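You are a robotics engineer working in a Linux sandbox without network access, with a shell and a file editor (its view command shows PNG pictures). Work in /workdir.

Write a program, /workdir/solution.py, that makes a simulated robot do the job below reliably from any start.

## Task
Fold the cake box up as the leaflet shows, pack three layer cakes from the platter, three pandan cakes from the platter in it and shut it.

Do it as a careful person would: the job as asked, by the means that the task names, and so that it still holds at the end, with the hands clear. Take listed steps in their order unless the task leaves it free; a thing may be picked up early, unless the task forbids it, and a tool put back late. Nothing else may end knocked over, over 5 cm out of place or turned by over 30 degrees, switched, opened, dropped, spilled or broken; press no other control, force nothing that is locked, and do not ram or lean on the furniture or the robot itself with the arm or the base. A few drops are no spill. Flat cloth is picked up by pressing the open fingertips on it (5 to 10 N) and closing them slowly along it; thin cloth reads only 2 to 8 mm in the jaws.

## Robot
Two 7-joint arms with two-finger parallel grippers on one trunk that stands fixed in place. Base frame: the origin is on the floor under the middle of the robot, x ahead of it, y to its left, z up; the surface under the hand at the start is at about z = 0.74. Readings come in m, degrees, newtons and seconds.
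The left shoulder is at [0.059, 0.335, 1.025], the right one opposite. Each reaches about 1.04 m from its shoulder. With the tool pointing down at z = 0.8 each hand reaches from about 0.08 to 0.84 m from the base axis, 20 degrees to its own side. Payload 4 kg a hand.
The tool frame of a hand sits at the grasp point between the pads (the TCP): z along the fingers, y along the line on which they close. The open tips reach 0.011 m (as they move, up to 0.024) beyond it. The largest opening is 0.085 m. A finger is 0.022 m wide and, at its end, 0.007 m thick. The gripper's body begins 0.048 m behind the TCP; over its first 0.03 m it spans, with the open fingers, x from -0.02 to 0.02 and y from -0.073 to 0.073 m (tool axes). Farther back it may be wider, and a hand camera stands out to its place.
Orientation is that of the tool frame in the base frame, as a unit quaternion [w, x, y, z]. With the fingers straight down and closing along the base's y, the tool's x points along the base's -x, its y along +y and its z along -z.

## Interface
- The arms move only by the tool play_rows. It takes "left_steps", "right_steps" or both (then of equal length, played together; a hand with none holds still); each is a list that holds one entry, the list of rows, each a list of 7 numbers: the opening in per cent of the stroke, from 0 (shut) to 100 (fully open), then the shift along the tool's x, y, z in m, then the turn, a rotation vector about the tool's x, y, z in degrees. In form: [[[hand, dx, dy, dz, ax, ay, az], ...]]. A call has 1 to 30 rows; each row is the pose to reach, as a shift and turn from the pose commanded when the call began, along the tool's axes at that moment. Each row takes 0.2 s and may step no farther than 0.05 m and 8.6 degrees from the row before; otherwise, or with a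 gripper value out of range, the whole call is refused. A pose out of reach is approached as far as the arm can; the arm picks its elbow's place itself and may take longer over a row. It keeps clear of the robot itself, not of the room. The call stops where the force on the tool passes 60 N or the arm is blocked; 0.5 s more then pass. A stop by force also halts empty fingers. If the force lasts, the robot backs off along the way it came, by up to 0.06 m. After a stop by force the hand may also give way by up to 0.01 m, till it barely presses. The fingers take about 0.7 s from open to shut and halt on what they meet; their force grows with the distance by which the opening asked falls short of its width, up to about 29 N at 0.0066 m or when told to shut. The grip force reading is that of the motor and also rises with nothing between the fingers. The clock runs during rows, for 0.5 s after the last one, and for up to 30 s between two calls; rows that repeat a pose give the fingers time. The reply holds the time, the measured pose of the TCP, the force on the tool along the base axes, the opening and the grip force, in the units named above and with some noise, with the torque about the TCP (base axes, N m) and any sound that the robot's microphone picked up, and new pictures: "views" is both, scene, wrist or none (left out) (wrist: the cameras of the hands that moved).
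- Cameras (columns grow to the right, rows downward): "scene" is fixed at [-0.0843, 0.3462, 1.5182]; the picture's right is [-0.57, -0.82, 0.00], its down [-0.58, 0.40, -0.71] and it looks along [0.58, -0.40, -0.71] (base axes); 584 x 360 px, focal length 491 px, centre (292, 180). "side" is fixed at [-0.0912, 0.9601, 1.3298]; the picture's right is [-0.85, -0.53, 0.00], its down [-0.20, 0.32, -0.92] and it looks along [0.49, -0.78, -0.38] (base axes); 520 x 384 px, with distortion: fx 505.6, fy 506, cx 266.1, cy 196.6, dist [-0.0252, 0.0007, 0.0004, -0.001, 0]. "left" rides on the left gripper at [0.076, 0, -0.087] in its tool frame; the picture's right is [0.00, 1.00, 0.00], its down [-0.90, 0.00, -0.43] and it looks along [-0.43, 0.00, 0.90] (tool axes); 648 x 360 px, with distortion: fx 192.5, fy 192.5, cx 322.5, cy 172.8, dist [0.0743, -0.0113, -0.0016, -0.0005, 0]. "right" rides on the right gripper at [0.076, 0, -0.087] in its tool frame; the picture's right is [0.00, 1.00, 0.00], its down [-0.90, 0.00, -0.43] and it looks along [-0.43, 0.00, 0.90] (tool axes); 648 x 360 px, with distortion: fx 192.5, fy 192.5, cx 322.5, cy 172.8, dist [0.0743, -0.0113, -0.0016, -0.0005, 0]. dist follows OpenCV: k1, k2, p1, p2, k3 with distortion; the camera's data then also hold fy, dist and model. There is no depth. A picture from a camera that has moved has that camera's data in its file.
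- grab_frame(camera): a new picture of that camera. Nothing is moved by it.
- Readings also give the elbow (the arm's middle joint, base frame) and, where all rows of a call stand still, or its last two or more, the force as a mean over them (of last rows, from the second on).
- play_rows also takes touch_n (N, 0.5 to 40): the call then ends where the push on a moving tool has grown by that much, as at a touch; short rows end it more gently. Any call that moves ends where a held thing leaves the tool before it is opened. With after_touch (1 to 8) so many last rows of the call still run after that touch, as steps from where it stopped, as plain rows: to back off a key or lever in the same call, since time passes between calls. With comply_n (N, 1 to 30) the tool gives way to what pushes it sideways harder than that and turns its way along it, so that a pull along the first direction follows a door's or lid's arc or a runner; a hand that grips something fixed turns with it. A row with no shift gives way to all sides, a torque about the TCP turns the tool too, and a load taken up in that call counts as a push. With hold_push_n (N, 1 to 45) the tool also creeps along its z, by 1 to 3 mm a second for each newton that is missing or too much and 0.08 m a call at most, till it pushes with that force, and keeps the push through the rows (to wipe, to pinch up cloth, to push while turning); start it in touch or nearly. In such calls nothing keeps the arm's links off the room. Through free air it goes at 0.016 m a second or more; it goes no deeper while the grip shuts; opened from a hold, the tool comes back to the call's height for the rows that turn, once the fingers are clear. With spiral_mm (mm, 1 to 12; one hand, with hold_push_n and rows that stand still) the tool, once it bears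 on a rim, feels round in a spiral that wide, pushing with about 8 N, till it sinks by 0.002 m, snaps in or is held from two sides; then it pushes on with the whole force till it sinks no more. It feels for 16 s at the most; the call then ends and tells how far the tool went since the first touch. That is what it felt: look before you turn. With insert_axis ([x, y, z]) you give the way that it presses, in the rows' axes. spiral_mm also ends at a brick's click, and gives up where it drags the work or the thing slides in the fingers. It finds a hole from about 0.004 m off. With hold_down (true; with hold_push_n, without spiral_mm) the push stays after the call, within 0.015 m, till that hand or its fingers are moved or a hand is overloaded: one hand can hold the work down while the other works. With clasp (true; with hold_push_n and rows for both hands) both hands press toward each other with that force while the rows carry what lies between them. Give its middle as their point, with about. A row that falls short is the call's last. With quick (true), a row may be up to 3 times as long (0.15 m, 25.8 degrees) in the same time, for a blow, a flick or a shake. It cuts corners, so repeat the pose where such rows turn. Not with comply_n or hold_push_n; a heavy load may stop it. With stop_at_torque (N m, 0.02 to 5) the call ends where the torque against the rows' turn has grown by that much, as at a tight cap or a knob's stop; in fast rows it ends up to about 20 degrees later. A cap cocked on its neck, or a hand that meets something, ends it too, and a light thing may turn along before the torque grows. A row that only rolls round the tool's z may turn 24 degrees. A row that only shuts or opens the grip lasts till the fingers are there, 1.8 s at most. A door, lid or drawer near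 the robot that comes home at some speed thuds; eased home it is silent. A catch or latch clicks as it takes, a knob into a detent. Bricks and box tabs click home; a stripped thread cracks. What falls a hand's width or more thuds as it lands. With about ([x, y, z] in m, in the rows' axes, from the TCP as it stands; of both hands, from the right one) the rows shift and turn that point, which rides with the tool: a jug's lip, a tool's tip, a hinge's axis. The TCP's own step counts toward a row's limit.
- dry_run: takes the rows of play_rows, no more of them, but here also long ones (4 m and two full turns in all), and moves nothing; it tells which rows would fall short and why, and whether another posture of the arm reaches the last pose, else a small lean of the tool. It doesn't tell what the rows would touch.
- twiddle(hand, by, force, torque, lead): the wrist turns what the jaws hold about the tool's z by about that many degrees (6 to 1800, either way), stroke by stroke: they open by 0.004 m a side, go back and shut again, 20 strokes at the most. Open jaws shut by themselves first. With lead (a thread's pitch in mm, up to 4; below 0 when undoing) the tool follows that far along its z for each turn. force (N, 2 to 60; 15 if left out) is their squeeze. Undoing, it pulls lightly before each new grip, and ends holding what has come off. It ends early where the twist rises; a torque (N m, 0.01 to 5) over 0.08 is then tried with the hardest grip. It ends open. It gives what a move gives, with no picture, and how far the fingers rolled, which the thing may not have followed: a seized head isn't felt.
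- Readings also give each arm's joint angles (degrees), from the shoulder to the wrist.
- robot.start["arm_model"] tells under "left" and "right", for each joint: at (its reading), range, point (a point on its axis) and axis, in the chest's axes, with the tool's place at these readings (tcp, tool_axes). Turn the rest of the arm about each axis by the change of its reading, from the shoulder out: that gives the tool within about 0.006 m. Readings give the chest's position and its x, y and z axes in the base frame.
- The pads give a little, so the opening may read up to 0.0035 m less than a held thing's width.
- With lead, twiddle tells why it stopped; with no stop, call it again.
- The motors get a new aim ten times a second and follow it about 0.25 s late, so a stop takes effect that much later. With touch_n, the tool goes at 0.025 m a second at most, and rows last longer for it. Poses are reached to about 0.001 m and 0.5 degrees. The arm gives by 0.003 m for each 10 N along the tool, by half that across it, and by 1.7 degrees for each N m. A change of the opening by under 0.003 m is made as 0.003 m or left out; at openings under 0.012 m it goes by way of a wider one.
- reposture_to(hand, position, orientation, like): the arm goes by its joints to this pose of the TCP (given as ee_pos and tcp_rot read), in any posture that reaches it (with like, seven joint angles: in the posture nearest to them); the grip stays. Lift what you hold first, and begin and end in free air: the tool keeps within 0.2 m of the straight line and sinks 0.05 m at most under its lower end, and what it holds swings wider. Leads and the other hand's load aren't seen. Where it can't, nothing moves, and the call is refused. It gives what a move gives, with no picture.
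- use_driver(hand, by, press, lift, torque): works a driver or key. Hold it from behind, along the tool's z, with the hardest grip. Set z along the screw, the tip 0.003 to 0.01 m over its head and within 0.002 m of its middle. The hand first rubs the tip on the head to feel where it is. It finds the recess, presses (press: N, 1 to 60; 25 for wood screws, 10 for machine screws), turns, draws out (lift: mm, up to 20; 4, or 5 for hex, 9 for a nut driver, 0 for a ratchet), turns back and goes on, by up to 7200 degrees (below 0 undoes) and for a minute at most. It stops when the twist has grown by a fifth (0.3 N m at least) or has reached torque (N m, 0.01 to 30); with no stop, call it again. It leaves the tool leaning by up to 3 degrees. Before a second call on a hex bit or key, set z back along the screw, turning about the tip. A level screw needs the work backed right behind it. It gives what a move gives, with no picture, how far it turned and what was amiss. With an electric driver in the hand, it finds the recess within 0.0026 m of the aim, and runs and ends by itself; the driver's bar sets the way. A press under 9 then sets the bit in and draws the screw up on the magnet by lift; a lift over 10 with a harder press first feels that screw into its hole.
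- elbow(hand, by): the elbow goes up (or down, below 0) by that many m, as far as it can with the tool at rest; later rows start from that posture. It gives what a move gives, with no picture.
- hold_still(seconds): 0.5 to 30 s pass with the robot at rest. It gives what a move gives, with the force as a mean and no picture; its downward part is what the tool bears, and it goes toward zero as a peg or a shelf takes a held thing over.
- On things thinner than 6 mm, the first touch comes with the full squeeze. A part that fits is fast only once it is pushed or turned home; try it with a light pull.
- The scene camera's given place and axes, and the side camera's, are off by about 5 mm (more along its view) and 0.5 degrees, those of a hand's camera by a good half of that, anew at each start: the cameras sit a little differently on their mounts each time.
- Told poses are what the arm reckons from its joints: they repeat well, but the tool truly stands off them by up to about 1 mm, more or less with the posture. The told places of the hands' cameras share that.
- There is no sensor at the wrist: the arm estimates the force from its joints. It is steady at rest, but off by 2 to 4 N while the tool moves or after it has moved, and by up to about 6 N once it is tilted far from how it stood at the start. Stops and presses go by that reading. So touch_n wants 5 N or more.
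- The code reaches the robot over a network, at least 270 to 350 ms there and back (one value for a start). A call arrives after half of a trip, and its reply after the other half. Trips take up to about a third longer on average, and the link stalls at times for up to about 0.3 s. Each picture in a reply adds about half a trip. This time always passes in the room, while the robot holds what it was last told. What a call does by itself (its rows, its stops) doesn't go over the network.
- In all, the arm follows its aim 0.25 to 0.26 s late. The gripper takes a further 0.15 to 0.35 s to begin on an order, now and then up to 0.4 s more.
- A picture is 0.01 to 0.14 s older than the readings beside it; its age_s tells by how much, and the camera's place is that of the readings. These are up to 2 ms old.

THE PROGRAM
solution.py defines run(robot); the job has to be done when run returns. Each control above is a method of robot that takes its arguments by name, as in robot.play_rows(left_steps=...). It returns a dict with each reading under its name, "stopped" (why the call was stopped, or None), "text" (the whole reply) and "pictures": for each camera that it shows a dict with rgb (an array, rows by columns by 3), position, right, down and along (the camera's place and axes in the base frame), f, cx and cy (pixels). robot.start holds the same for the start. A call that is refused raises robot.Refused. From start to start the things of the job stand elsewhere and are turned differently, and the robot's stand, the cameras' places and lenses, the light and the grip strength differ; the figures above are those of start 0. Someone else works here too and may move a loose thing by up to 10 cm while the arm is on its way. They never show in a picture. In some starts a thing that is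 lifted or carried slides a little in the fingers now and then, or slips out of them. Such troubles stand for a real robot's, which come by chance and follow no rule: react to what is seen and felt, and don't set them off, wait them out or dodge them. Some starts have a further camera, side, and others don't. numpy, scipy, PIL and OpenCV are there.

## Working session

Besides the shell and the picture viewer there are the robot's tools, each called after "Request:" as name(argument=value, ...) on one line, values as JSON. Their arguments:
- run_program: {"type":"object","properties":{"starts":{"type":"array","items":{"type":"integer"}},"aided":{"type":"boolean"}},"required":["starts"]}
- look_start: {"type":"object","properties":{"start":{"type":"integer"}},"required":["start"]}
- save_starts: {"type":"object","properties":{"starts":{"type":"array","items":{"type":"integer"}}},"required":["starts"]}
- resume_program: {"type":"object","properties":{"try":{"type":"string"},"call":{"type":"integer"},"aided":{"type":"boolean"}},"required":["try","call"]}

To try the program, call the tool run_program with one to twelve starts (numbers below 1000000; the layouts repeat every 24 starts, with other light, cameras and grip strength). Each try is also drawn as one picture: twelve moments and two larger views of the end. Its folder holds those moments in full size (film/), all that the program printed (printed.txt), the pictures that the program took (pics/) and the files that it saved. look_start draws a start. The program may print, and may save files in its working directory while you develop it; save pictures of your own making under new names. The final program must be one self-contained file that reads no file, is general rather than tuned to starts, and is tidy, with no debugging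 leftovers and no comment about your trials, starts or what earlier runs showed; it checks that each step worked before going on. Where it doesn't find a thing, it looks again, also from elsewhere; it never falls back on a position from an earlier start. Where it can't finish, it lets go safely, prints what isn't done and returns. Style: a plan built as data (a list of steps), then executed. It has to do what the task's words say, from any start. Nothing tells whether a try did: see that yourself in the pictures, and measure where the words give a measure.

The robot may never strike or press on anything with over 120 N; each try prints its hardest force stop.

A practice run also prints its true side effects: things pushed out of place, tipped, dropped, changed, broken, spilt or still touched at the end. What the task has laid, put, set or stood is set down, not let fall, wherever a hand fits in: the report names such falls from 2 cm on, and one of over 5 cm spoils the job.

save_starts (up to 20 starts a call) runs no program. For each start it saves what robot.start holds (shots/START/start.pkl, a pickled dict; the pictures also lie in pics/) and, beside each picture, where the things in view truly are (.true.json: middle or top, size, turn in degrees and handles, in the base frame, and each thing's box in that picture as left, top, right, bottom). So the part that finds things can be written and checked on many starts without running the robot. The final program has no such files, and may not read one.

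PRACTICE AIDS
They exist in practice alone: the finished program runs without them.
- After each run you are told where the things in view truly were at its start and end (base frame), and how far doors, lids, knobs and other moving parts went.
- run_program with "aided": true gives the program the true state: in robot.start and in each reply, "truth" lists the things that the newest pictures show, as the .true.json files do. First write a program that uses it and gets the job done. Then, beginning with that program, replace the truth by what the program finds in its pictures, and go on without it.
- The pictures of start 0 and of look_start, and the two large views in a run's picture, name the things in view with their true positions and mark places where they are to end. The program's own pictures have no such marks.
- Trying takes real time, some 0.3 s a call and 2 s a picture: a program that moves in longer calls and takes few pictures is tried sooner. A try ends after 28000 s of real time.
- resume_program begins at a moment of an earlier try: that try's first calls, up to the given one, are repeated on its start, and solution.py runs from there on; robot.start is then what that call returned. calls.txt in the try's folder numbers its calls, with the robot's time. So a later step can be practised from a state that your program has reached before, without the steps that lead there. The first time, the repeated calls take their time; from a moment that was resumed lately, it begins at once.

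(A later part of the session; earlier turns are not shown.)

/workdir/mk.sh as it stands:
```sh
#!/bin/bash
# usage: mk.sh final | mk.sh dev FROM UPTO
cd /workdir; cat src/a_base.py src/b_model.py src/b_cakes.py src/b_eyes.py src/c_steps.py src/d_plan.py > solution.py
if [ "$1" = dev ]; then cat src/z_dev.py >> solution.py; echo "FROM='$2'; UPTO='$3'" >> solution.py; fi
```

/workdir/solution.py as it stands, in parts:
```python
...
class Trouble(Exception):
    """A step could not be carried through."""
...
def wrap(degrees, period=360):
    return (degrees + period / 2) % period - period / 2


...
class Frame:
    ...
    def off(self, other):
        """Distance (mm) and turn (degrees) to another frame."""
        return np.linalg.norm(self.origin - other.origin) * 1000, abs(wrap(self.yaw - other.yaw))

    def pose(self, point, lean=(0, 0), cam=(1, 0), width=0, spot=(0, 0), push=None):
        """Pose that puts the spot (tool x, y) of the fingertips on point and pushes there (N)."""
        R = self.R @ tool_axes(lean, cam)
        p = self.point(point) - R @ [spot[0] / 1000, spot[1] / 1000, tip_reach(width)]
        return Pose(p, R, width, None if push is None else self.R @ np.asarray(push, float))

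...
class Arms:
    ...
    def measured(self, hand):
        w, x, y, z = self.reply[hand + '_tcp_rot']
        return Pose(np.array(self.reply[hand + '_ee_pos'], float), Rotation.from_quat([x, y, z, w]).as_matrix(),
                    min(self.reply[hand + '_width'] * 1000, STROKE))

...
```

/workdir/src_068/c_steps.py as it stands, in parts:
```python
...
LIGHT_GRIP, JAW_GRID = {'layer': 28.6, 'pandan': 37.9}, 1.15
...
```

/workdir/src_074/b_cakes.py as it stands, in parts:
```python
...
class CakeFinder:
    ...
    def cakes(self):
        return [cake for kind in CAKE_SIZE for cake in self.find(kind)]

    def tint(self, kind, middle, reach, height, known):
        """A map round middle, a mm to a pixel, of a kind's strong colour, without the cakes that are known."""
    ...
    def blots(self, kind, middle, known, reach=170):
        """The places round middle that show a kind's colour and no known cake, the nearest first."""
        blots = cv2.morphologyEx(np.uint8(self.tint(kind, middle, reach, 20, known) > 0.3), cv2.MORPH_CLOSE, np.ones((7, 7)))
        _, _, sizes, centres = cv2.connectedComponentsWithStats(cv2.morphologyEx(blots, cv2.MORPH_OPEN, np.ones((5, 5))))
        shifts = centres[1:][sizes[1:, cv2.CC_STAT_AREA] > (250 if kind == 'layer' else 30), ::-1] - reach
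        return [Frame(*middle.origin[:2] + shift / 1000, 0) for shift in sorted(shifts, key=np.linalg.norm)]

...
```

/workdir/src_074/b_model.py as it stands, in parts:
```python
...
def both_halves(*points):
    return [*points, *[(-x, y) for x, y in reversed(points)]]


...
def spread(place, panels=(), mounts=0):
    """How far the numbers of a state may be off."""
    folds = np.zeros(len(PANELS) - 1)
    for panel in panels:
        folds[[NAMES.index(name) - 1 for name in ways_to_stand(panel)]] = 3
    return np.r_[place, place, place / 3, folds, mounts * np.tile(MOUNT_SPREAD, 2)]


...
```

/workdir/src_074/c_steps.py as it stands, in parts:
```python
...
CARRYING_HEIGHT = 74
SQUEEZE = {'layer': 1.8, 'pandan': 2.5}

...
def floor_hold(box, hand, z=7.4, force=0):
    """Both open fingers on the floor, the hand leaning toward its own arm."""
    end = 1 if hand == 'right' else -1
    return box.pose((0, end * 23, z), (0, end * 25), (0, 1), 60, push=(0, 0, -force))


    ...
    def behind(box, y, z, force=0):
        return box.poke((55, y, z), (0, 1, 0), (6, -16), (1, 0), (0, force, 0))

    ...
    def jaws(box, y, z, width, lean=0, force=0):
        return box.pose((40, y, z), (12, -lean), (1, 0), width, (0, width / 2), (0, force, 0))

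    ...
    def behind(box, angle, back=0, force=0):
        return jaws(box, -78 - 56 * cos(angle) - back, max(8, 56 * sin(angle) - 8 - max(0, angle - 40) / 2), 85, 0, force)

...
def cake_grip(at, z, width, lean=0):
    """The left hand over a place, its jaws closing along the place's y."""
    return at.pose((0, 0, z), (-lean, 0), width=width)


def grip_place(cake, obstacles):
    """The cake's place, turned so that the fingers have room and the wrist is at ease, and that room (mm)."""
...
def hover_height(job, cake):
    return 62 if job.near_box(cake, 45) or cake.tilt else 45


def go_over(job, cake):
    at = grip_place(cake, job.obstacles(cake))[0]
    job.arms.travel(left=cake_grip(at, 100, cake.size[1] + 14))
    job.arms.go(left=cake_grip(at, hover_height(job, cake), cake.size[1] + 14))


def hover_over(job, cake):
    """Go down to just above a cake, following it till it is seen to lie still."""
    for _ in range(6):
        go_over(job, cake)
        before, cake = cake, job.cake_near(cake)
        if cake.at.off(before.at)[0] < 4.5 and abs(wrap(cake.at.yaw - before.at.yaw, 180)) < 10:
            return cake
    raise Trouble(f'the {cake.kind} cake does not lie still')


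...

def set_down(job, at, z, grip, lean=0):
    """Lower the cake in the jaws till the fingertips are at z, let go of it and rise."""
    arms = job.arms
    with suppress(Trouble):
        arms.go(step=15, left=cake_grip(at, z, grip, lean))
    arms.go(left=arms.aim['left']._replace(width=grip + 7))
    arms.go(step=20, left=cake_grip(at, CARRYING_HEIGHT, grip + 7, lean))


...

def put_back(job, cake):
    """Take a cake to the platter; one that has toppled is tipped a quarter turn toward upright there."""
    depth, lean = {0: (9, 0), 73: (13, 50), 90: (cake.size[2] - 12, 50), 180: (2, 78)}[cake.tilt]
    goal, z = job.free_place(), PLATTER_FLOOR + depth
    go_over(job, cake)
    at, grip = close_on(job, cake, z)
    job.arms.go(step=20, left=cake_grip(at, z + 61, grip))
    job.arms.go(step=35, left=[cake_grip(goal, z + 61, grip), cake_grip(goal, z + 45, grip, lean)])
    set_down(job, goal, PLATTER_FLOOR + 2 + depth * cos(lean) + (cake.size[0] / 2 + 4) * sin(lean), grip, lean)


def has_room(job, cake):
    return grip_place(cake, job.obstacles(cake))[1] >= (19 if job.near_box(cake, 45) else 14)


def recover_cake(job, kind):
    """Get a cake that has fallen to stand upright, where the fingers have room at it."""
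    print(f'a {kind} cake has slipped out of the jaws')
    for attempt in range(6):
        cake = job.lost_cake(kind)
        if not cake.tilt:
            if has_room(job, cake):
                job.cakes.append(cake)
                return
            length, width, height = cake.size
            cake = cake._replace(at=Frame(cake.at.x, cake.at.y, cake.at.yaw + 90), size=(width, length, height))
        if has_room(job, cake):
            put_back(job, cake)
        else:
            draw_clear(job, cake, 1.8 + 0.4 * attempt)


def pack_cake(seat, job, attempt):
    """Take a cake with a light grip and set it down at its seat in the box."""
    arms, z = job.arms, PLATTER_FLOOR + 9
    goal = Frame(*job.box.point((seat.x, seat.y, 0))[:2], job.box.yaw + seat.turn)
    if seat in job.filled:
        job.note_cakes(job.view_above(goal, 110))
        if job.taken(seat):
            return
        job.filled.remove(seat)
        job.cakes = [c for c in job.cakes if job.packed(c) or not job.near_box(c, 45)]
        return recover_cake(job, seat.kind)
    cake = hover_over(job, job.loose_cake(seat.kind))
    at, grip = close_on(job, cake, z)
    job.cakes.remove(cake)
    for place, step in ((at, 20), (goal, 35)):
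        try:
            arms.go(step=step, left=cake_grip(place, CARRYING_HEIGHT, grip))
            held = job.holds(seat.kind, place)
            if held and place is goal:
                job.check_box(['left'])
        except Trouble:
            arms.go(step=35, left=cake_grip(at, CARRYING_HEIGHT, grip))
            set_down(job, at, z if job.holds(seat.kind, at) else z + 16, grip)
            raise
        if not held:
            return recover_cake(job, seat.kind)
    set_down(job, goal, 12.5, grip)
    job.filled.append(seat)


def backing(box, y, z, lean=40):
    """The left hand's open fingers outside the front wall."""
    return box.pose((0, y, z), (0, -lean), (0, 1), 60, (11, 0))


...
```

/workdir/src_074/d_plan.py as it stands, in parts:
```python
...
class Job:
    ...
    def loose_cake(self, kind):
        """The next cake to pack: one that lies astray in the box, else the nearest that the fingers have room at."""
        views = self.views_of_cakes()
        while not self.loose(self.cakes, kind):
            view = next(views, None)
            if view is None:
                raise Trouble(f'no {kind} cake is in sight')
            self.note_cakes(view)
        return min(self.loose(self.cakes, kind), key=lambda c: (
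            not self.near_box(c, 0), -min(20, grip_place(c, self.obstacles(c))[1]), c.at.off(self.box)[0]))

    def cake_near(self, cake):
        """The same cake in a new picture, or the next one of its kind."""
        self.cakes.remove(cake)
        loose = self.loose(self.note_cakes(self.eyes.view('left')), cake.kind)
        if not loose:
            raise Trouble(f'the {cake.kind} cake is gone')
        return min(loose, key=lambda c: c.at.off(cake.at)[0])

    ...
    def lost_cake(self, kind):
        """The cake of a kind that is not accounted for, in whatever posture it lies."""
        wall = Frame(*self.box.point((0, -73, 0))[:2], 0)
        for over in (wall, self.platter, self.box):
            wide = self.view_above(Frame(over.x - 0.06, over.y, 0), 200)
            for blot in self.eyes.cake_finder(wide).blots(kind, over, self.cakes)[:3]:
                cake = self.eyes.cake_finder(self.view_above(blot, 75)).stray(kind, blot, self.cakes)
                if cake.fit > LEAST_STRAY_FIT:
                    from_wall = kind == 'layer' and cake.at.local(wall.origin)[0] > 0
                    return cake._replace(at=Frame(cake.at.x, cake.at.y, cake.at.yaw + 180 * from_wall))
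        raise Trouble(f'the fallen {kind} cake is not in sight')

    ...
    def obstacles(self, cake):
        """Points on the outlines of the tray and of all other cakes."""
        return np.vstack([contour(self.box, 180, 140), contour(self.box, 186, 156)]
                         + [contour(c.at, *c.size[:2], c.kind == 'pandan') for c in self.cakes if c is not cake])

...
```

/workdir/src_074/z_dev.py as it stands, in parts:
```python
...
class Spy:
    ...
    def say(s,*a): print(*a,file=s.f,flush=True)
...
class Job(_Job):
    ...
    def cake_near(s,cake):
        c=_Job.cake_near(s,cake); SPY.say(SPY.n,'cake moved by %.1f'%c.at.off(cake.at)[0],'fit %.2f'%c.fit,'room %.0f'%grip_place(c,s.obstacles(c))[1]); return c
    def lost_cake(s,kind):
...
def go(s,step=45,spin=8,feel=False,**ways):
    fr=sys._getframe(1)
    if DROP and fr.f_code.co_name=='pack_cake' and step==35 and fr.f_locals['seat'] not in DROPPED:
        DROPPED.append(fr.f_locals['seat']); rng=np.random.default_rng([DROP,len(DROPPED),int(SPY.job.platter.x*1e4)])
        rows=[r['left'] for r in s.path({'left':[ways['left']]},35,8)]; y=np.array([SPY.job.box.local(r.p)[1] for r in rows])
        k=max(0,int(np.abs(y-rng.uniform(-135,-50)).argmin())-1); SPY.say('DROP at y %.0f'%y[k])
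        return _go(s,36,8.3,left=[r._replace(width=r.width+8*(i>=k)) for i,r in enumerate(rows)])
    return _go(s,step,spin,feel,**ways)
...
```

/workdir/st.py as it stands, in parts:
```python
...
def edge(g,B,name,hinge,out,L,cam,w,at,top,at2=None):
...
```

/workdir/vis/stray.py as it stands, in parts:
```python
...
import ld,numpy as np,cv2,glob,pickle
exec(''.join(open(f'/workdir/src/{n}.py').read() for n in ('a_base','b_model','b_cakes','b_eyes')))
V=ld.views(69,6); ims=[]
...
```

```bash
cd /workdir; cat runs/0{5,6}?_start*/printed.txt 2>/dev/null | grep -i "cake" | sed 's/[0-9]:/:/' | cut -c1-90 | sort | uniq -c | sort -rn | head -12; grep -h "cake moved by" runs/06[5-8]_start*/log.txt | awk '$5>6{print $5,$7,$9}' | tr '\n' ';'; grep -h "cake moved by" runs/06[5-8]_start*/log.txt | awk '{print $9}' | sort -n | head -12 | tr '\n' ' '
```

```text
      9 pack layer cake : the cake has left the jaws
      3 pack pandan cake : stopped in row 2 (left hand): the force on the tool changed by as much 
      2 pack pandan cake : no cake is felt between the jaws
      1 {'name': 'cake box right side', 'centre': [0.344, 0.008, 0.766], 'moves': 'turns', 'axis':
      1 pandan cake [ 66. -19.  14.] 180 -135.0
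      1 pandan cake [ -2. -50.  22.] 73 -8.0
      1 pandan cake [  56. -119.   19.] 73 -125.0
      1 pack pandan cake : the cake has left the jaws
      1 pack layer cake : stopped in row 1 (left hand): the force on the tool changed by as much a
      1 layer cake [-44. -41.  18.] 90 -1.0
      1 layer cake [ 106. -117.   15.] 90 33.0
      1 layer cake [ -25. -127.   19.] 157 -7.0
68.1 0.88 28;8.8 0.92 28;68.6 1.00 28;28 28 28 28 28 28 28 28 28 28 28 28 
```

```bash
cd /workdir; python3 - <<'E'
import re
def sub(path,old,new):
    s=open(path).read(); assert s.count(old)==1,(path,old,s.count(old)); open(path,'w').write(s.replace(old,new))
p='src/b_cakes.py'
sub(p,'''        blots = cv2.morphologyEx(np.uint8(self.tint(kind, middle, reach, 20, known) > 0.3), cv2.MORPH_CLOSE, np.ones((7, 7)))
        _, _, sizes, centres = cv2.connectedComponentsWithStats(cv2.morphologyEx(blots, cv2.MORPH_OPEN, np.ones((5, 5))))
        shifts = centres[1:][sizes[1:, cv2.CC_STAT_AREA] > (250 if kind == 'layer' else 30), ::-1] - reach
''','''        tint = cv2.GaussianBlur(self.tint(kind, middle, reach, 20, known), (0, 0), 5 if kind == 'layer' else 3)
        shifts = cv2.connectedComponentsWithStats(np.uint8(tint > 0.1))[3][1:, ::-1] - reach
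''')
p='src/c_steps.py'
sub(p,"SQUEEZE = {'layer': 1.8, 'pandan': 2.5}","SQUEEZE, JAW_GRID = {'layer': 1.4, 'pandan': 2.1}, 1.15")
s=open(p).read()
a=s.index('def hover_over'); b=s.index('def set_down')
s=s[:a]+'''def hover_over(job, kind):
    """Go down to just above the next cake, following it till it lies still; None if it is out of sight."""
    cake = job.loose_cake(kind)
    for _ in range(6):
        if not cake:
            return None
        go_over(job, cake)
        before, cake = cake, job.cake_near(cake)
        if cake and cake.at.off(before.at)[0] < 4.5 and abs(wrap(cake.at.yaw - before.at.yaw, 180)) < 10:
            job.cakes.remove(cake)
            return cake
    raise Trouble(f'the {kind} cake does not lie still')


def light_opening(arms, pose, nominal):
    """An opening near nominal that the jaws reach in full, found by trying it in free air.

    The jaws halt on a coarse grid, and they squeeze hard if they halt short of the opening asked.
    """
    opening = nominal
    for _ in range(8):
        arms.go(left=[pose, pose._replace(width=opening)])
        halt = arms.measured('left').width
        if halt < opening - 0.1:
            break
        opening = nominal + wrap(halt + 0.3 - nominal, JAW_GRID)
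    arms.go(left=pose)
    return opening


def close_on(job, cake, z, attempt):
    """Go down round a cake till the fingertips are at z and grip it lightly; give the jaws' place and opening."""
    arms, width = job.arms, cake.size[1]
    at, room = grip_place(cake, job.obstacles(cake))
    above = cake_grip(at, hover_height(job, cake), width + 2 * np.clip(room - 11, 3.5, 7))
    arms.go(left=above)
    grip = light_opening(arms, above, width - SQUEEZE[cake.kind] - 0.7 * min(attempt, 2))
    arms.go(feel=True, left=cake_grip(at, z, grip)._replace(width=above.width))
    arms.go(left=cake_grip(at, z, grip))
    return at, grip


'''+s[b:]
open(p,'w').write(s)
sub(p,'def put_back(job, cake):','def put_back(job, cake, attempt):')
sub(p,'''    go_over(job, cake)
    at, grip = close_on(job, cake, z)
''','''    go_over(job, cake)
    at, grip = close_on(job, cake, z, attempt)
''')
sub(p,'''    """Get a cake that has fallen to stand upright, where the fingers have room at it."""
    print(f'a {kind} cake has slipped out of the jaws')
''','''    """Get a cake that has gone astray to stand upright, where the fingers have room at it."""
''')
sub(p,'            put_back(job, cake)','            put_back(job, cake, attempt)')
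sub(p,'''    cake = hover_over(job, job.loose_cake(seat.kind))
    at, grip = close_on(job, cake, z)
    job.cakes.remove(cake)
''','''    cake = hover_over(job, seat.kind)
    if not cake or attempt and not has_room(job, cake):
        return recover_cake(job, seat.kind)
    at, grip = close_on(job, cake, z, attempt)
''')
sub(p,'''        if not held:
            return recover_cake''','''        if not held:
            print(f'the {seat.kind} cake is not in the jaws')
            return recover_cake''')
p='src/d_plan.py'
sub(p,'''            if view is None:
                raise Trouble(f'no {kind} cake is in sight')
''','''            if view is None:
                return None
''')
sub(p,'''        """The same cake in a new picture, or the next one of its kind."""''','''        """The same cake in a new picture, or else the next one of its kind, if any."""''')
sub(p,'''        if not loose:
            raise Trouble(f'the {cake.kind} cake is gone')
        return min(loose, key=lambda c: c.at.off(cake.at)[0])''','''        return min(loose, key=lambda c: c.at.off(cake.at)[0], default=None)''')
sub(p,"raise Trouble(f'the fallen {kind} cake is not in sight')","raise Trouble(f'the missing {kind} cake is not in sight')")
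sub('src/z_dev.py',"c=_Job.cake_near(s,cake); SPY.say(","c=_Job.cake_near(s,cake); c and SPY.say(")
E
./mk.sh final; awk 'length>125{print FILENAME": "FNR": "length}' solution.py | head -40; python3 -m pyflakes solution.py 2>&1 | head; wc -l solution.py; cat src/b_model.py | sed -n '1,215p' | grep -v "^$" | head -150
```

```text
solution.py: 330: 127
solution.py: 333: 129
solution.py: 518: 129
solution.py: 665: 126
solution.py: 925: 129
solution.py: 963: 128
solution.py: 997: 126
solution.py: 1243: 129
solution.py: 1250: 128
solution.py: 1309: 127
solution.py: 1489: 132
solution.py: 1530: 128
python3.13: No module named pyflakes
1597 solution.py
# ---------------------------------------------------------------- the box as the cameras see it
Panel = namedtuple('Panel', 'name parent outline')
CARD = 3.0
LEAST_BOX_FIT = 0.18
def both_halves(*points):
    return [*points, *[(-x, y) for x, y in reversed(points)]]
def right_and_left(name, parent, *outline):
    return [Panel(name.format(side), parent.format(side), [(s * x, y) for x, y in outline])
            for side, s in (('right', 1), ('left', -1))]
# Outlines in the flat blank; each begins and ends at the crease to its parent.
PANELS = [
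    Panel('floor', None, both_halves((91.5, -76.5), (91.5, 76.5))),
    *right_and_left('{} side', 'floor', (91.5, -73), (140.5, -73), (140.5, 73), (91.5, 73)),
    *right_and_left('{} front ear', '{} side', (94.5, -73), (94.5, -132), (127.5, -132), (138.5, -113), (138.5, -73)),
    *right_and_left('{} back ear', '{} side', (94.5, 73), (94.5, 129.5), (127.5, 129.5), (138.5, 110), (138.5, 73)),
    Panel('front wall', 'floor', both_halves((92.5, -76.5), (92.5, -125.3))),
    Panel('wall top', 'front wall', both_halves((88.5, -125.3), (88.5, -132.3))),
    Panel('inner wall', 'wall top', both_halves((88.5, -132.3), (85.5, -178), (67, -178), (67, -181), (35, -181), (35, -178))),
    Panel('back wall', 'floor', both_halves((91, 76.5), (91, 125.3))),
    Panel('lid', 'back wall', both_halves((87.3, 125.3), (87.3, 268.5))),
    *right_and_left('{} wing', 'lid', (87.3, 132), (96, 134.5), (106, 141), (118, 155), (128.3, 176), (128.3, 246), (87.3, 261)),
    Panel('flap', 'lid', both_halves((82.5, 268.5), (71.5, 308.5))),
]
NAMES = [panel.name for panel in PANELS]
# A state holds the box's x, y (mm) and yaw, each panel's fold, and the errors in each hand camera's told place:
# a shift (mm) and a turn (degrees) on its mount, and the arm's shift in the base frame.
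JOINT = {name: 2 + i for i, name in enumerate(NAMES)}
MOUNT = {'left': slice(17, 26), 'right': slice(26, 35)}
MOUNT_SPREAD = np.repeat([2.7, 0.3, 1.0], 3)
class Blank:
    """The panels' hinges, a map of the flat blank, and spots along all edges."""
    CORNER = np.array([-150, -190])
    def __init__(self):
        self.map = np.full((510, 300), -1, np.int8)
        self.hinges, spots = [], []
        for i, panel in enumerate(PANELS):
            outline = np.array(panel.outline, float)
            cv2.fillPoly(self.map, [np.int32((outline - self.CORNER - 0.5) * 8)], i, shift=3)
            for a, b in zip(np.roll(outline, 1, axis=0), outline):
                along = unit(b - a)
                out = np.array([along[1], -along[0]])
                out *= -np.sign(cv2.pointPolygonTest(np.float32(outline), tuple((a + b) / 2 + out), True))
                if len(self.hinges) == i:
                    self.hinges.append((np.r_[a, 0], np.cross([0, 0, 1], [*out, 0])))
                    if panel.parent:
                        continue
                count = int(np.linalg.norm(b - a) / 9)
                spots += [(i, *(a + (b - a) * (k + 0.5) / count), 0, *along, 0, *out, 0) for k in range(count)]
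        spots = np.float32(spots)
        self.owner, self.spot, self.along, self.out = np.int32(spots[:, 0]), spots[:, 1:4], spots[:, 4:7], spots[:, 7:]
        beside = self.panel_at(*(self.spot + 1.2 * self.out)[:, :2].T)
        child = [j > 0 and PANELS[j].parent == NAMES[i] for i, j in zip(self.owner, beside)]
        self.joined = np.where(child, beside, self.owner)
        self.cut = ~np.array(child)
        self.sense = np.cross(self.along, self.out)[:, 2]
    def panel_at(self, x, y):
        rows, columns = self.map.shape
        return self.map[np.clip(y - self.CORNER[1], 0, rows - 1).astype(int),
                        np.clip(x - self.CORNER[0], 0, columns - 1).astype(int)]
    def frames(self, states):
        """Rotations and shifts (mm) that take each panel from the flat blank into the base frame."""
        def rotations(axis, degrees):
            return Rotation.from_rotvec(np.outer(degrees, axis), degrees=True).as_matrix()
        R = [rotations((0, 0, 1), states[:, 2])]
        t = [np.c_[states[:, :2], np.full(len(states), TABLE * 1000 + CARD / 2)]]
        for panel, (point, axis) in zip(PANELS[1:], self.hinges[1:]):
            j = NAMES.index(panel.parent)
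            R.append(R[j] @ rotations(axis, states[:, JOINT[panel.name]]))
            t.append(t[j] + (R[j] - R[-1]) @ point)
        return np.float32(R), np.float32(t)
    def placed(self, R, vectors):
        """Vectors of the spots, turned with their panels."""
        return np.concatenate([vectors[self.owner == i] @ R[i].transpose(0, 2, 1) for i in range(len(PANELS))], 1)
    def hidden(self, R, t, eye, points):
        """Whether another panel lies between the eye and each of the spots."""
        hidden = np.zeros(points.shape[:2], bool)
        for i in range(len(PANELS)):
            p, e = (points - t[i][:, None]) @ R[i], (eye - t[i])[:, None] @ R[i]
            share = p[..., 2] / (p[..., 2] - e[..., 2] + 1e-6)
            crossing = self.panel_at(*[p[..., k] + share * (e[..., k] - p[..., k]) for k in (0, 1)])
            hidden |= (crossing == i) & (share > 0.002) & (share < 1) & (self.owner != i) & (self.joined != i)
        return hidden
    def edges(self, states, eye):
        """The spots in each of the states, a step along the edge from each, and how plainly they show."""
        R, t = self.frames(states)
        points = self.placed(R, self.spot) + t[self.owner].transpose(1, 0, 2)
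        face, next_face = (R[panels, :, :, 2].transpose(1, 0, 2) for panels in (self.owner, self.joined))
        sight = (eye - points) / np.linalg.norm(eye - points, axis=-1, keepdims=True)
        facing, cut_facing = (sight * face).sum(-1), (sight * self.placed(R, self.out)).sum(-1)
        inside = np.tanh(6 * np.minimum(facing, (sight * next_face).sum(-1)))
        rim = CARD / 2 * inside * np.where(self.cut, np.clip(0.7 - 2 * cut_facing, 0, 1) / 2, 0.8).astype('f4')
        points += (face + next_face) * rim[..., None]
        along = self.placed(R, self.along) * (np.where(facing > 0, 1, -1) * self.sense).astype('f4')[..., None]
        weight = np.where(self.cut, 1, np.clip(np.abs(states[:, 2 + self.joined]) / 40 - 1, 0, 0.7))
        return points, along, weight * ~self.hidden(R, t, eye, points)
BLANK = Blank()
class View:
    """A picture from a hand's camera."""
    def __init__(self, hand, picture):
        self.hand, self.picture = hand, picture
        self.eye = np.float32(picture['position']) * 1000
        self.axes = np.float32([picture[k] for k in ('right', 'down', 'along')])
        self.rgb = picture['rgb'].astype(np.float32) + 8
        grey = self.rgb.mean(2)
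        dark = np.uint8(grey < 8 + 0.22 * np.percentile(grey, 80))
        self.open = 1 - cv2.dilate(cv2.morphologyEx(dark, cv2.MORPH_OPEN, np.ones((7, 7))), np.ones((7, 7)))
        self.layers = {}
    def project(self, points, mount):
        """Pixels of points (mm), given the errors in the camera's told place."""
        axes = np.float32(self.axes.T @ Rotation.from_rotvec(mount[..., 3:6], degrees=True).as_matrix())
        c = (points - np.float32(self.eye + mount[..., None, 6:])) @ axes - np.float32(mount[..., None, :3])
        depth = np.maximum(c[..., 2], 0.4 * np.sqrt(c[..., 0] ** 2 + c[..., 1] ** 2) + 1e-3)
        x, y = c[..., 0] / depth, c[..., 1] / depth
        k1, k2, p1, p2, k3 = map(float, self.picture.get('dist', [0] * 5))
        r = x * x + y * y
        gain = 1 + r * (k1 + r * (k2 + r * k3)) + 2 * p1 * y + 2 * p2 * x
        f, cx, cy = (float(self.picture[k]) for k in ('f', 'cx', 'cy'))
        return np.stack([f * (x * gain + p2 * r) + cx, float(self.picture.get('fy', f)) * (y * gain + p1 * r) + cy], -1)
    def sample(self, image, pixels):
        flat = np.float32(pixels).reshape(-1, pixels.shape[-2], 2)
        return cv2.remap(image, flat, None, cv2.INTER_LINEAR).reshape(pixels.shape[:-1] + image.shape[2:])
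    def outline(self, points, along, weight, mount):
        """Pixels, outward normals and weights of edge spots."""
        pixels = self.project(points, mount)
        dx, dy = np.moveaxis(self.project(points + along, mount) - pixels, -1, 0)
        normals = np.stack([dy, -dx], -1) / np.sqrt(dx * dx + dy * dy + 1e-9)[..., None]
        return pixels, normals, weight * self.sample(self.open, pixels)
    def edges(self, states):
        return self.outline(*BLANK.edges(states, self.eye), states[:, MOUNT[self.hand]])
    def response(self, pixels, normals, scale):
        """How much each place looks like an edge of card: a change of tint or shade, or a dark line."""
        if scale not in self.layers:
            red, _, blue = np.log(cv2.GaussianBlur(self.rgb, (0, 0), scale * 1.2)).transpose(2, 0, 1)
            light, around = (np.log(cv2.GaussianBlur(self.rgb.mean(2), (0, 0), scale * blur)) for blur in (0.7, 3))
            self.layers[scale] = np.dstack([light - around, red - blue])
        inner, middle, outer = (self.sample(self.layers[scale], pixels + k * scale * normals) for k in (-2, 0, 2))
        tint = (inner[..., 1] - outer[..., 1]) / 0.18
        line = (np.minimum(inner[..., 0], outer[..., 0]) - middle[..., 0]) / 0.16
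        shade = np.abs(inner[..., 0] - outer[..., 0]) / 0.17
        return np.maximum(np.maximum(tint, line), np.tanh(shade) * 0.9 / scale)
    def evidence(self, pixels, normals, weight, scale):
        """For each spot, how far the picture speaks for (+) or against (-) an edge there."""
        return weight * (np.tanh(1.3 * self.response(pixels, normals, scale)) - 0.4)
def evidence(views, states, scale=1):
    return sum(view.evidence(*view.edges(states), scale) for view in views).sum(1)
def search(views, state, reach, swing, scale):
    """The state, moved to the best place within reach (mm) and swing (degrees)."""
    def steps(limit, size):
        return np.arange(-(limit // size), limit // size + 1) * size
    shifts = np.float32([(x, y, 0) for x in steps(reach, 4 * scale) for y in steps(reach, 4 * scale)])
```

```bash
cd /workdir; cat mkd.sh dl.sh; ./mkd.sh 5
```

```text
#!/bin/bash
cd /workdir; ./mk.sh dev "pack layer cake 1" "${2:-pack pandan cake 3}"; cat v/state6.txt v/pre6.txt >> solution.py; echo "DROP=$1" >> solution.py; python3 -c "import solution"
#!/bin/bash
cd /workdir; grep -E "^##|DROP|LOST|stopped|short|draw_clear|put_back|thud|g[3-9]\.|g[0-9][0-9]" $(ls -d runs/$(printf %03d $1)_start${2:-*} | tail -1)/log.txt | grep -v "left the tool" | sed -E 's/\(-?[0-2] -?[0-2] 1 -?[01] t0\)//; s/array//; s/ +/ /g' | cut -c1-150
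```

Request:
resume_program(try="065_start6", call=360, aided=true)

```text
start 6: the program ran to its end; ended at 1409 s after 375 calls; force stops 0; side effects: none; picture: runs/077_start6/film.png
truly, at the start (base frame, m): cake box middle [0.389, -0.072, 0.741], turned 174.0 degrees; layer cake middle [0.428, 0.22, 0.755], turned 53.0 degrees; cake box inside top [0.389, -0.073, 0.743], turned 174.0 degrees; layer cake middle [0.487, 0.182, 0.755], turned 62.0 degrees; layer cake middle [0.369, 0.257, 0.755], turned 60.0 degrees; pandan cake middle [0.406, 0.316, 0.755], turned 158.0 degrees; pandan cake middle [0.524, 0.242, 0.755], turned 58.0 degrees; pandan cake middle [0.465, 0.279, 0.755], turned 108.0 degrees; cake box front wall middle [0.399, 0.029, 0.741], turned to -0.0 degrees (shut 90.0, open 0.0); cake box wall top middle [0.402, 0.057, 0.741], turned to -0.0 degrees (shut 90.0, open 0.0); cake box right side middle [0.273, -0.06, 0.741], turned to -0.0 degrees (shut 90.0, open 0.0); cake box inner wall middle [0.405, 0.084, 0.741], turned to -0.0 degrees (shut 90.0, open 0.0); cake box right front ear middle [0.284, 0.042, 0.741], turned to -0.0 degrees (shut 90.0, open 0.0); cake box left side middle [0.504, -0.084, 0.741], turned to 0.0 degrees (shut 90.0, open 0.0); cake box left front ear middle [0.515, 0.018, 0.741], turned to -0.0 degrees (shut 90.0, open 0.0); cake box back wall middle [0.379, -0.172, 0.741], turned to -0.0 degrees (shut 90.0, open 0.0)
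truly, at the end (base frame, m): cake box middle [0.436, 0.007, 0.741], turned 179.0 degrees; layer cake middle [0.488, 0.005, 0.754], turned 179.0 degrees; cake box inside top [0.436, 0.005, 0.743], turned 179.0 degrees; layer cake middle [0.437, 0.005, 0.754], turned 179.0 degrees; layer cake middle [0.383, 0.007, 0.754], turned -1.0 degrees; pandan cake middle [0.465, -0.037, 0.754], turned 140.0 degrees; pandan cake middle [0.403, -0.035, 0.754], turned 54.0 degrees; pandan cake middle [0.436, 0.05, 0.754], turned -172.0 degrees; cake box lid flap middle [0.433, -0.223, 0.871], turned to 67.9 degrees (shut 90.0, open 0.0); cake box left lid wing middle [0.52, -0.162, 0.828], turned to 92.7 degrees (shut 90.0, open 0.0); cake box lid middle [0.434, -0.169, 0.811], turned to 0.1 degrees (shut 90.0, open 0.0); cake box right lid wing middle [0.348, -0.16, 0.828], turned to 92.2 degrees (shut 90.0, open 0.0); cake box wall top middle [0.437, 0.08, 0.791], turned to 87.5 degrees (shut 90.0, open 0.0); cake box front wall middle [0.437, 0.083, 0.766], turned to 89.4 degrees (shut 90.0, open 0.0); cake box inner wall middle [0.437, 0.076, 0.767], turned to 91.6 degrees (shut 90.0, open 0.0); cake box right front ear middle [0.374, 0.081, 0.766], turned to 89.6 degrees (shut 90.0, open 0.0)
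truly, parts that move: cake box front wall turns from 90 (shut) to 0 (open) degrees: -0 at the start, -0 to 90.6 on the way, 89.4 at the end; cake box wall top turns from 90 (shut) to 0 (open) degrees: -0 at the start, -0 to 95 on the way, 87.5 at the end; cake box right side turns from 90 (shut) to 0 (open) degrees: -0 at the start, -0 to 160.3 on the way, 89.8 at the end; cake box inner wall turns from 90 (shut) to 0 (open) degrees: -0 at the start, -0 to 154.4 on the way, 91.6 at the end; cake box right front ear turns from 90 (shut) to 0 (open) degrees: -0 at the start, -75.4 to 170.4 on the way, 89.6 at the end; cake box left side turns from 90 (shut) to 0 (open) degrees: 0 at the start, 0 to 160.4 on the way, 89.8 at the end; cake box left front ear turns from 90 (shut) to 0 (open) degrees: -0 at the start, -76.9 to 168.1 on the way, 89.6 at the end; cake box back wall turns from 90 (shut) to 0 (open) degrees: -0 at the start, -0.1 to 35 on the way, 34.9 at the end
the layer cake is not in the jaws
the layer cake is not in the jaws
the layer cake is not in the jaws
the layer cake is not in the jaws
the pandan cake is not in the jaws
the pandan cake is not in the jaws
the pandan cake is not in the jaws
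```

```bash
cd /workdir; cat runs/077_start6/printed.txt | cut -c1-150; grep "DROP\|LOST\|TRY\|## pack\|left the tool\|->" runs/077_start6/log.txt | cut -c1-110; grep -A1 "close_on.*w4[0-9]\|close_on.*w5[0-9]" runs/077_start6/log.txt | grep -o "w[23][0-9.]* g[0-9.]*" | tr '\n' ';'
```

```text
the layer cake is not in the jaws
the layer cake is not in the jaws
the layer cake is not in the jaws
the layer cake is not in the jaws
the pandan cake is not in the jaws
the pandan cake is not in the jaws
the pandan cake is not in the jaws
## pack layer cake 1
7 TRY 0
DROP at y -85
25 LOST layer (22, 42, 30) 90 yaw 92 fit 0.91 at [ -28. -102.] room 28 ('err', array([  0.,   1., -15.]), 'til
47 LOST layer (42, 30, 22) 0 yaw 0 fit 0.99 at [ -51. -184.] room 26 ('err', array([  1.,   2., -15.]), 'tilt'
51 TRY 1
   -> True 0.435 0.009 179.1 RS=90 LS=90 RFE=93 LFE=92 RBE=91 LBE=91 FW=91 TOP=89 IW=179 BW=36 RW=93 LW=89 FL=
## pack layer cake 2
69 TRY 0
DROP at y -151
87 LOST layer (22, 42, 30) 90 yaw 120 fit 0.92 at [  -4. -115.] room 28 ('err', array([  2.,   2., -15.]), 'ti
109 LOST layer (42, 30, 22) 0 yaw 0 fit 0.99 at [ -51. -186.] room 23 ('err', array([  2.,   2., -15.]), 'tilt
113 TRY 1
   -> True 0.435 0.009 179.0 RS=90 LS=90 RFE=93 LFE=92 RBE=91 LBE=91 FW=91 TOP=89 IW=179 BW=36 RW=93 LW=89 FL=
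## pack layer cake 3
132 TRY 0
141 pack_cake:1199  (-1 2 1 -0 t0)  cake[  0.  -1. -44.] t0 w28.8 g0.0 stopped in row 2 (left hand): the held 
149 LOST layer (42, 30, 22) 0 yaw 60 fit 0.99 at [  70. -250.] room 28 ('err', array([  1.,   3., -15.]), 'til
153 TRY 1
DROP at y -92
171 LOST layer (42, 30, 22) 0 yaw 180 fit 0.97 at [ 69. -94.] room 1 ('err', array([  2.,   1., -11.]), 'tilt'
181 LOST layer (42, 30, 22) 0 yaw 180 fit 0.98 at [  70. -110.] room 17 ('err', array([  1.,   2., -11.]), 'ti
200 LOST layer (42, 30, 22) 0 yaw 180 fit 0.99 at [  69. -247.] room 28 ('err', array([  1.,   3., -15.]), 'ti
204 TRY 2
   -> True 0.436 0.009 179.1 RS=90 LS=90 RFE=93 LFE=92 RBE=91 LBE=91 FW=91 TOP=89 IW=179 BW=36 RW=93 LW=89 FL=
## pack pandan cake 1
222 TRY 0
DROP at y -111
239 LOST pandan (40, 40, 21) 0 yaw 0 fit 0.84 at [ -25. -118.] room 28 ('err', array([  1.,   2., -11.]), 'til
243 TRY 1
259 set_down:1132  (-0 2 1 -0 t0)  cake[ -1.  -1. -22.] t0 w37.2 g2.0 stopped in row 5 (left hand): the held t
   -> True 0.435 0.008 179.2 RS=90 LS=90 RFE=93 LFE=92 RBE=91 LBE=91 FW=91 TOP=89 IW=179 BW=36 RW=93 LW=89 FL=
## pack pandan cake 2
266 TRY 0
DROP at y -145
283 LOST pandan (26, 40, 38) 73 yaw 256 fit 0.97 at [ -27. -113.] room 28 ('err', array([  1.,   2., -19.]), '
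302 LOST pandan (40, 40, 21) 0 yaw 0 fit 0.63 at [ -91. -240.] room 28 ('err', array([  1.,   1., -15.]), 'til
306 TRY 1
   -> True 0.435 0.008 179.2 RS=90 LS=90 RFE=93 LFE=92 RBE=91 LBE=91 FW=91 TOP=89 IW=179 BW=36 RW=93 LW=89 FL=
## pack pandan cake 3
328 TRY 0
DROP at y -140
346 LOST pandan (40, 40, 21) 0 yaw 0 fit 0.81 at [   5. -132.] room 28 ('err', array([  2.,   2., -11.]), 'til
350 TRY 1
   -> True 0.436 0.008 179.2 RS=90 LS=90 RFE=93 LFE=92 RBE=91 LBE=91 FW=91 TOP=89 IW=179 BW=36 RW=93 LW=89 FL=
w29.1 g0.9;w28.5 g0.5;w29.1 g0.6;w27.9 g1.6;w26.7 g15.9;w27.9 g1.4;w27.9 g1.9;w38.4 g1.6;w37.5 g1.9;w38.7 g1.8;w38.7 g0.8;w38.1 g2.9;w38.4 g1.8;w37.5 g0.9;
```

```bash
cd /workdir; sed -i 's/ - SQUEEZE\[cake.kind\] - 0.7 \* min(attempt, 2))/ - SQUEEZE[cake.kind] - 0.8 * np.clip(attempt - 1, 0, 2))/' src/c_steps.py; grep -n "light_opening(arms, above" src/c_steps.py; sed -n 136,142p runs/077_start6/log.txt | cut -c1-120 | head -0; grep -E "^(13[6-9]|14[01]) " runs/077_start6/log.txt | cut -c1-120; ./mk.sh final; awk 'length>125{print FNR": "$0}' solution.py; python3 - <<'E'
import ast,re,collections
src=open('/workdir/solution.py').read(); tree=ast.parse(src)
names=collections.Counter(re.findall(r'[A-Za-z_][A-Za-z_0-9]*',src))
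defs=[n.name for n in ast.walk(tree) if isinstance(n,(ast.FunctionDef,ast.ClassDef))]+[t.id for n in ast.walk(tree) if isinstance(n,ast.Assign) for x in n.targets for t in ast.walk(x) if isinstance(t,ast.Name)]
print('used once:',sorted({d for d in defs if names[d]<2}))
print([w for w in ('truth','open(','pickle','trial','start0','debug','TODO') if w in src])
for f in ast.walk(tree):
    if isinstance(f,ast.FunctionDef):
        st={n.id for n in ast.walk(f) if isinstance(n,ast.Name) and isinstance(n.ctx,ast.Store)}; ld={n.id for n in ast.walk(f) if isinstance(n,ast.Name) and isinstance(n.ctx,ast.Load)}
        if st-ld-{'_'}: print(f.name,st-ld)
E
```

```text
333:    grip = light_opening(arms, above, width - SQUEEZE[cake.kind] - 0.8 * np.clip(attempt - 1, 0, 2))
136 close_on:1121  (-1 2 1 -0 t0)  cake[  1.  -1. -51.] t0 w44.1 g0.0 
137 light_opening:1107  (-1 2 1 -0 t0)  
138 light_opening:1112  (-1 2 1 -0 t0)  
139 close_on:1123  (-1 2 1 -0 t0)  cake[  1.   0. -20.] t0 w44.1 g0.0 
140 close_on:1124  (-1 2 1 -0 t0)  cake[  1.  -0. -21.] t0 w26.7 g15.9 
141 pack_cake:1199  (-1 2 1 -0 t0)  cake[  0.  -1. -44.] t0 w28.8 g0.0 stopped in row 2 (left hand): the held thing left
330:     Panel('inner wall', 'wall top', both_halves((88.5, -132.3), (85.5, -178), (67, -178), (67, -181), (35, -181), (35, -178))),
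333:     *right_and_left('{} wing', 'lid', (87.3, 132), (96, 134.5), (106, 141), (118, 155), (128.3, 176), (128.3, 246), (87.3, 261)),
518:             change = np.linalg.solve(A @ J + np.diag(spread[free] ** -2.0), A @ miss + (start - state)[free] / spread[free] ** 2)
665:         bright = np.clip(2 + (least_light - self.usual[1]) / 0.2, 0, 1) * np.clip(2 + (least_red - self.usual[0]) / 0.1, 0, 1)
925:         return box.pose((side * (x + width / 2), end * y, z), (-side * np.clip((x - 105) / 5, 0, 7), end * 15), (0, -end), width)
963:     arms.go(step=20, right=[wall_hold(box, 10), wall_hold(box, 60), floor_hold(box, 'right', 60), floor_hold(box, 'right', 15)])
997:                                   jaws(box, -79, 24, 29, 0, 4), jaws(box, -79, 21, 23, 0, 3), jaws(box, -78.5, 20, 18, 0, 2)])
1243:         left=backing(box, -100, 90), right=behind(box, 135, 130) if creased else raised(swinging(box, 30, 0, 134, 25, 45), 110)))
1250:     arms.go(step=12, right=[swinging(box, *a) for a in ((36, 0, 134, 30), (50, 4, 133, 30), (65, 9, 131, 28), (80, 12, 126, 25),
1309:             return {'right': Frame(0.45, y - 0.2, 180).pose((0, 0, 300)), 'left': Frame(0.45, y + 0.17, 180).pose((0, 0, 300))}
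1489:         return self.arms.grip('left') > 0.45 or self.eyes.cake_finder(self.eyes.view('left'), CARRYING_HEIGHT - 9).held(kind, place)
1530:     return Step(f'fold the {edge.panel}', partial(fold_edge, edge), partial(stands, edge.panel, least), (edge.panel, *children))
used once: ['run']
['trial']
```

```bash
cd /workdir; cp solution.py v/before.py; grep -n trial solution.py; python3 - <<'E'
def sub(path,old,new):
    s=open('/workdir/src/'+path).read(); assert s.count(old)==1,(path,old,s.count(old)); open('/workdir/src/'+path,'w').write(s.replace(old,new))
sub('b_model.py',"both_halves((88.5, -132.3), (85.5, -178), (67, -178), (67, -181), (35, -181), (35, -178))),","both_halves((88.5, -132.3), (85.5, -178), (67, -178), (67, -181), (35, -181),\n                                                (35, -178))),")
sub('b_model.py',"(118, 155), (128.3, 176), (128.3, 246), (87.3, 261)),","(118, 155), (128.3, 176), (128.3, 246),\n                    (87.3, 261)),")
sub('b_model.py',"np.diag(spread[free] ** -2.0), A @ miss","np.diag(spread[free] ** -2.0),\n                                     A @ miss")
sub('b_cakes.py',"/ 0.2, 0, 1) * np.clip(2 + (least_red","/ 0.2, 0, 1) \\\n            * np.clip(2 + (least_red")
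sub('c_steps.py',"0, 7), end * 15), (0, -end), width)","0, 7), end * 15),\n                        (0, -end), width)")
sub('c_steps.py',"floor_hold(box, 'right', 60), floor_hold(box, 'right', 15)])","floor_hold(box, 'right', 60),\n                            floor_hold(box, 'right', 15)])")
sub('c_steps.py',"jaws(box, -79, 21, 23, 0, 3), jaws(box, -78.5","jaws(box, -79, 21, 23, 0, 3),\n                                  jaws(box, -78.5")
sub('c_steps.py',"left=backing(box, -100, 90), right=behind(box, 135, 130)","left=backing(box, -100, 90),\n        right=behind(box, 135, 130)")
sub('c_steps.py',"""(65, 9, 131, 28), (80, 12, 126, 25),
                                                        (89, 16, 118, 22), (90, 30, 104, 20), (90, 42, 90, 20),
                                                        (90, 54, 73, 20), (90, 65, 55, 20))])""","""(65, 9, 131, 28),
                                                        (80, 12, 126, 25), (89, 16, 118, 22), (90, 30, 104, 20),
                                                        (90, 42, 90, 20), (90, 54, 73, 20), (90, 65, 55, 20))])""")
sub('d_plan.py',".pose((0, 0, 300)), 'left': Frame",".pose((0, 0, 300)),\n                    'left': Frame")
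sub('d_plan.py',"> 0.45 or self.eyes.cake_finder","> 0.45 \\\n            or self.eyes.cake_finder")
sub('d_plan.py',"partial(stands, edge.panel, least), (edge.panel, *children))","partial(stands, edge.panel, least),\n                (edge.panel, *children))")
E
./mk.sh final; python3 -c "
import ast;print(ast.dump(ast.parse(open('solution.py').read()))==ast.dump(ast.parse(open('v/before.py').read())))"; awk 'length>125' solution.py | wc -l; sed -n '/^def search/,/^# ---.*the cakes/p' solution.py
```

```text
505:        trials = state + np.vstack([0 * state, 0.2 * np.eye(len(state))[free]])
508:            pixels, normals, weight = view.edges(trials)
True
0
def search(views, state, reach, swing, scale):
    """The state, moved to the best place within reach (mm) and swing (degrees)."""
    def steps(limit, size):
        return np.arange(-(limit // size), limit // size + 1) * size
    shifts = np.float32([(x, y, 0) for x in steps(reach, 4 * scale) for y in steps(reach, 4 * scale)])
    turns, middle = steps(swing, 1.5 * scale), np.float32([*state[:2], 0])
    score = np.zeros((len(turns), len(shifts)))
    for view in views:
        points, along, weight = (a[0] for a in BLANK.edges(state[None], view.eye))
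        used = np.flatnonzero(weight)[::1 + scale // 3]
        for k, angle in enumerate(turns):
            R = np.float32(turn((0, 0, 1), angle).T)
            moved = (points[used] - middle) @ R + middle + shifts[:, None]
            outline = view.outline(moved, along[used] @ R, weight[used], state[MOUNT[view.hand]])
            score[k] += view.evidence(*outline, scale).sum(1)
    k, j = np.unravel_index(score.argmax(), score.shape)
    return np.r_[state[:3] + (*shifts[j, :2], turns[k]), state[3:]]


def refine(views, state, spread, reaches=(4, 3, 2)):
    """Least squares on the nearest edges; spread tells how far each number of the state may be off."""
    free, start, state = np.flatnonzero(spread), state, state.copy()
    for reach in reaches:
        trials = state + np.vstack([0 * state, 0.2 * np.eye(len(state))[free]])
        offsets, rows = np.float32(np.arange(-reach, reach + 0.1, 0.25)), []
        for view in views:
            pixels, normals, weight = view.edges(trials)
            response = view.response(pixels[0] + offsets[:, None, None] * normals[0], normals[0], 1)
            best = (response * np.exp(-(offsets[:, None] / reach) ** 2 / 4)).argmax(0)
            trust = weight[0] * np.clip(response.max(0) - 0.35, 0, 0.6) * (np.abs(offsets[best]) < reach)
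            rows.append(np.c_[((pixels[1:] - pixels[0]) * normals[0]).sum(-1).T / 0.2, offsets[best], trust])
        rows = np.vstack(rows)
        J, miss, trust = rows[:, :-2], rows[:, -2], rows[:, -1]
        change = np.zeros(len(free))
        for tolerance in (reach, reach / 2, 1, 0.7):
            A = J.T * (trust / (1 + ((miss - J @ change) / tolerance) ** 2))
            change = np.linalg.solve(A @ J + np.diag(spread[free] ** -2.0),
                                     A @ miss + (start - state)[free] / spread[free] ** 2)
        state[free] += change
    return state


def with_folds(state, folds):
    """The state, and copies of it for each set of the given folds."""
    states = np.tile(state, (1 + len(next(iter(folds.values()))), 1))
    for name, angles in folds.items():
        states[1:, JOINT[name]] = angles
    return states


def ways_to_stand(panel):
    """The folds that a panel may have, together with those of the panels that are hinged in line with it."""
    if panel == 'inner wall':
        rolled = np.arange(0, 181, 2)
        top = np.interp(rolled, (0, 110, 180), (0, 12, 90))
        return {'wall top': top, 'inner wall': rolled - top}
    if panel == 'rolled wall':
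        wall, rolled = np.mgrid[0:91:5, 84:181:6].reshape(2, -1)
        top = np.interp(rolled, (0, 110, 180), (0, 12, 90))
        return {'front wall': wall, 'wall top': top, 'inner wall': rolled - top}
    if panel == 'lid':
        wall, lid = np.mgrid[0:91:6, 0:100:2].reshape(2, -1)
        return {'back wall': wall, 'lid': lid}
    return {panel: np.arange(-60 if panel.endswith('ear') else 0, 120, 2)}


def refold(views, state, panels, scale):
    """The state, with these panels standing as suits the pictures best."""
    for panel in panels:
        states = with_folds(state, ways_to_stand(panel))
        state = states[evidence(views, states, scale).argmax()]
    return state


def spread(place, panels=(), mounts=0):
    """How far the numbers of a state may be off."""
    folds = np.zeros(len(PANELS) - 1)
    for panel in panels:
        folds[[NAMES.index(name) - 1 for name in ways_to_stand(panel)]] = 3
    return np.r_[place, place, place / 3, folds, mounts * np.tile(MOUNT_SPREAD, 2)]


def track(views, state, panels):
    """The state that the pictures show, if the box is about where it was and only these panels have moved."""
    state = search(views, refold(views, state, panels, 2), 16, 6, 2)
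    state = refine(views, state, spread(10, panels))
    state = refold(views, state, panels, 1)
    return refine(views, state, spread(10, panels), (3, 2, 2))


def locate(views, state, panels=(), reach=112):
    """The same, if the box may lie elsewhere."""
    found = np.array([track(views, start, panels) for start in (state, search(views, state, reach, 30, 4))])
    return found[evidence(views, found).argmax()]


def quality(views, state):
    return evidence(views, state[None])[0] / (sum(view.edges(state[None])[2].sum() for view in views) + 20)


# ---------------------------------------------------------------- the cakes as the cameras see them
```

```bash
cd /workdir; sed -i 's/\btrials\b/nudged/g' src/b_model.py; ./mk.sh final; python3 -c "import solution; print(len(solution.PLAN),'steps')"; rm -rf src_078; cp -r src src_078; md5sum solution.py
```

```text
30 steps
ae32d8e73b53dc8c3e94ce049566ee1f  solution.py
```

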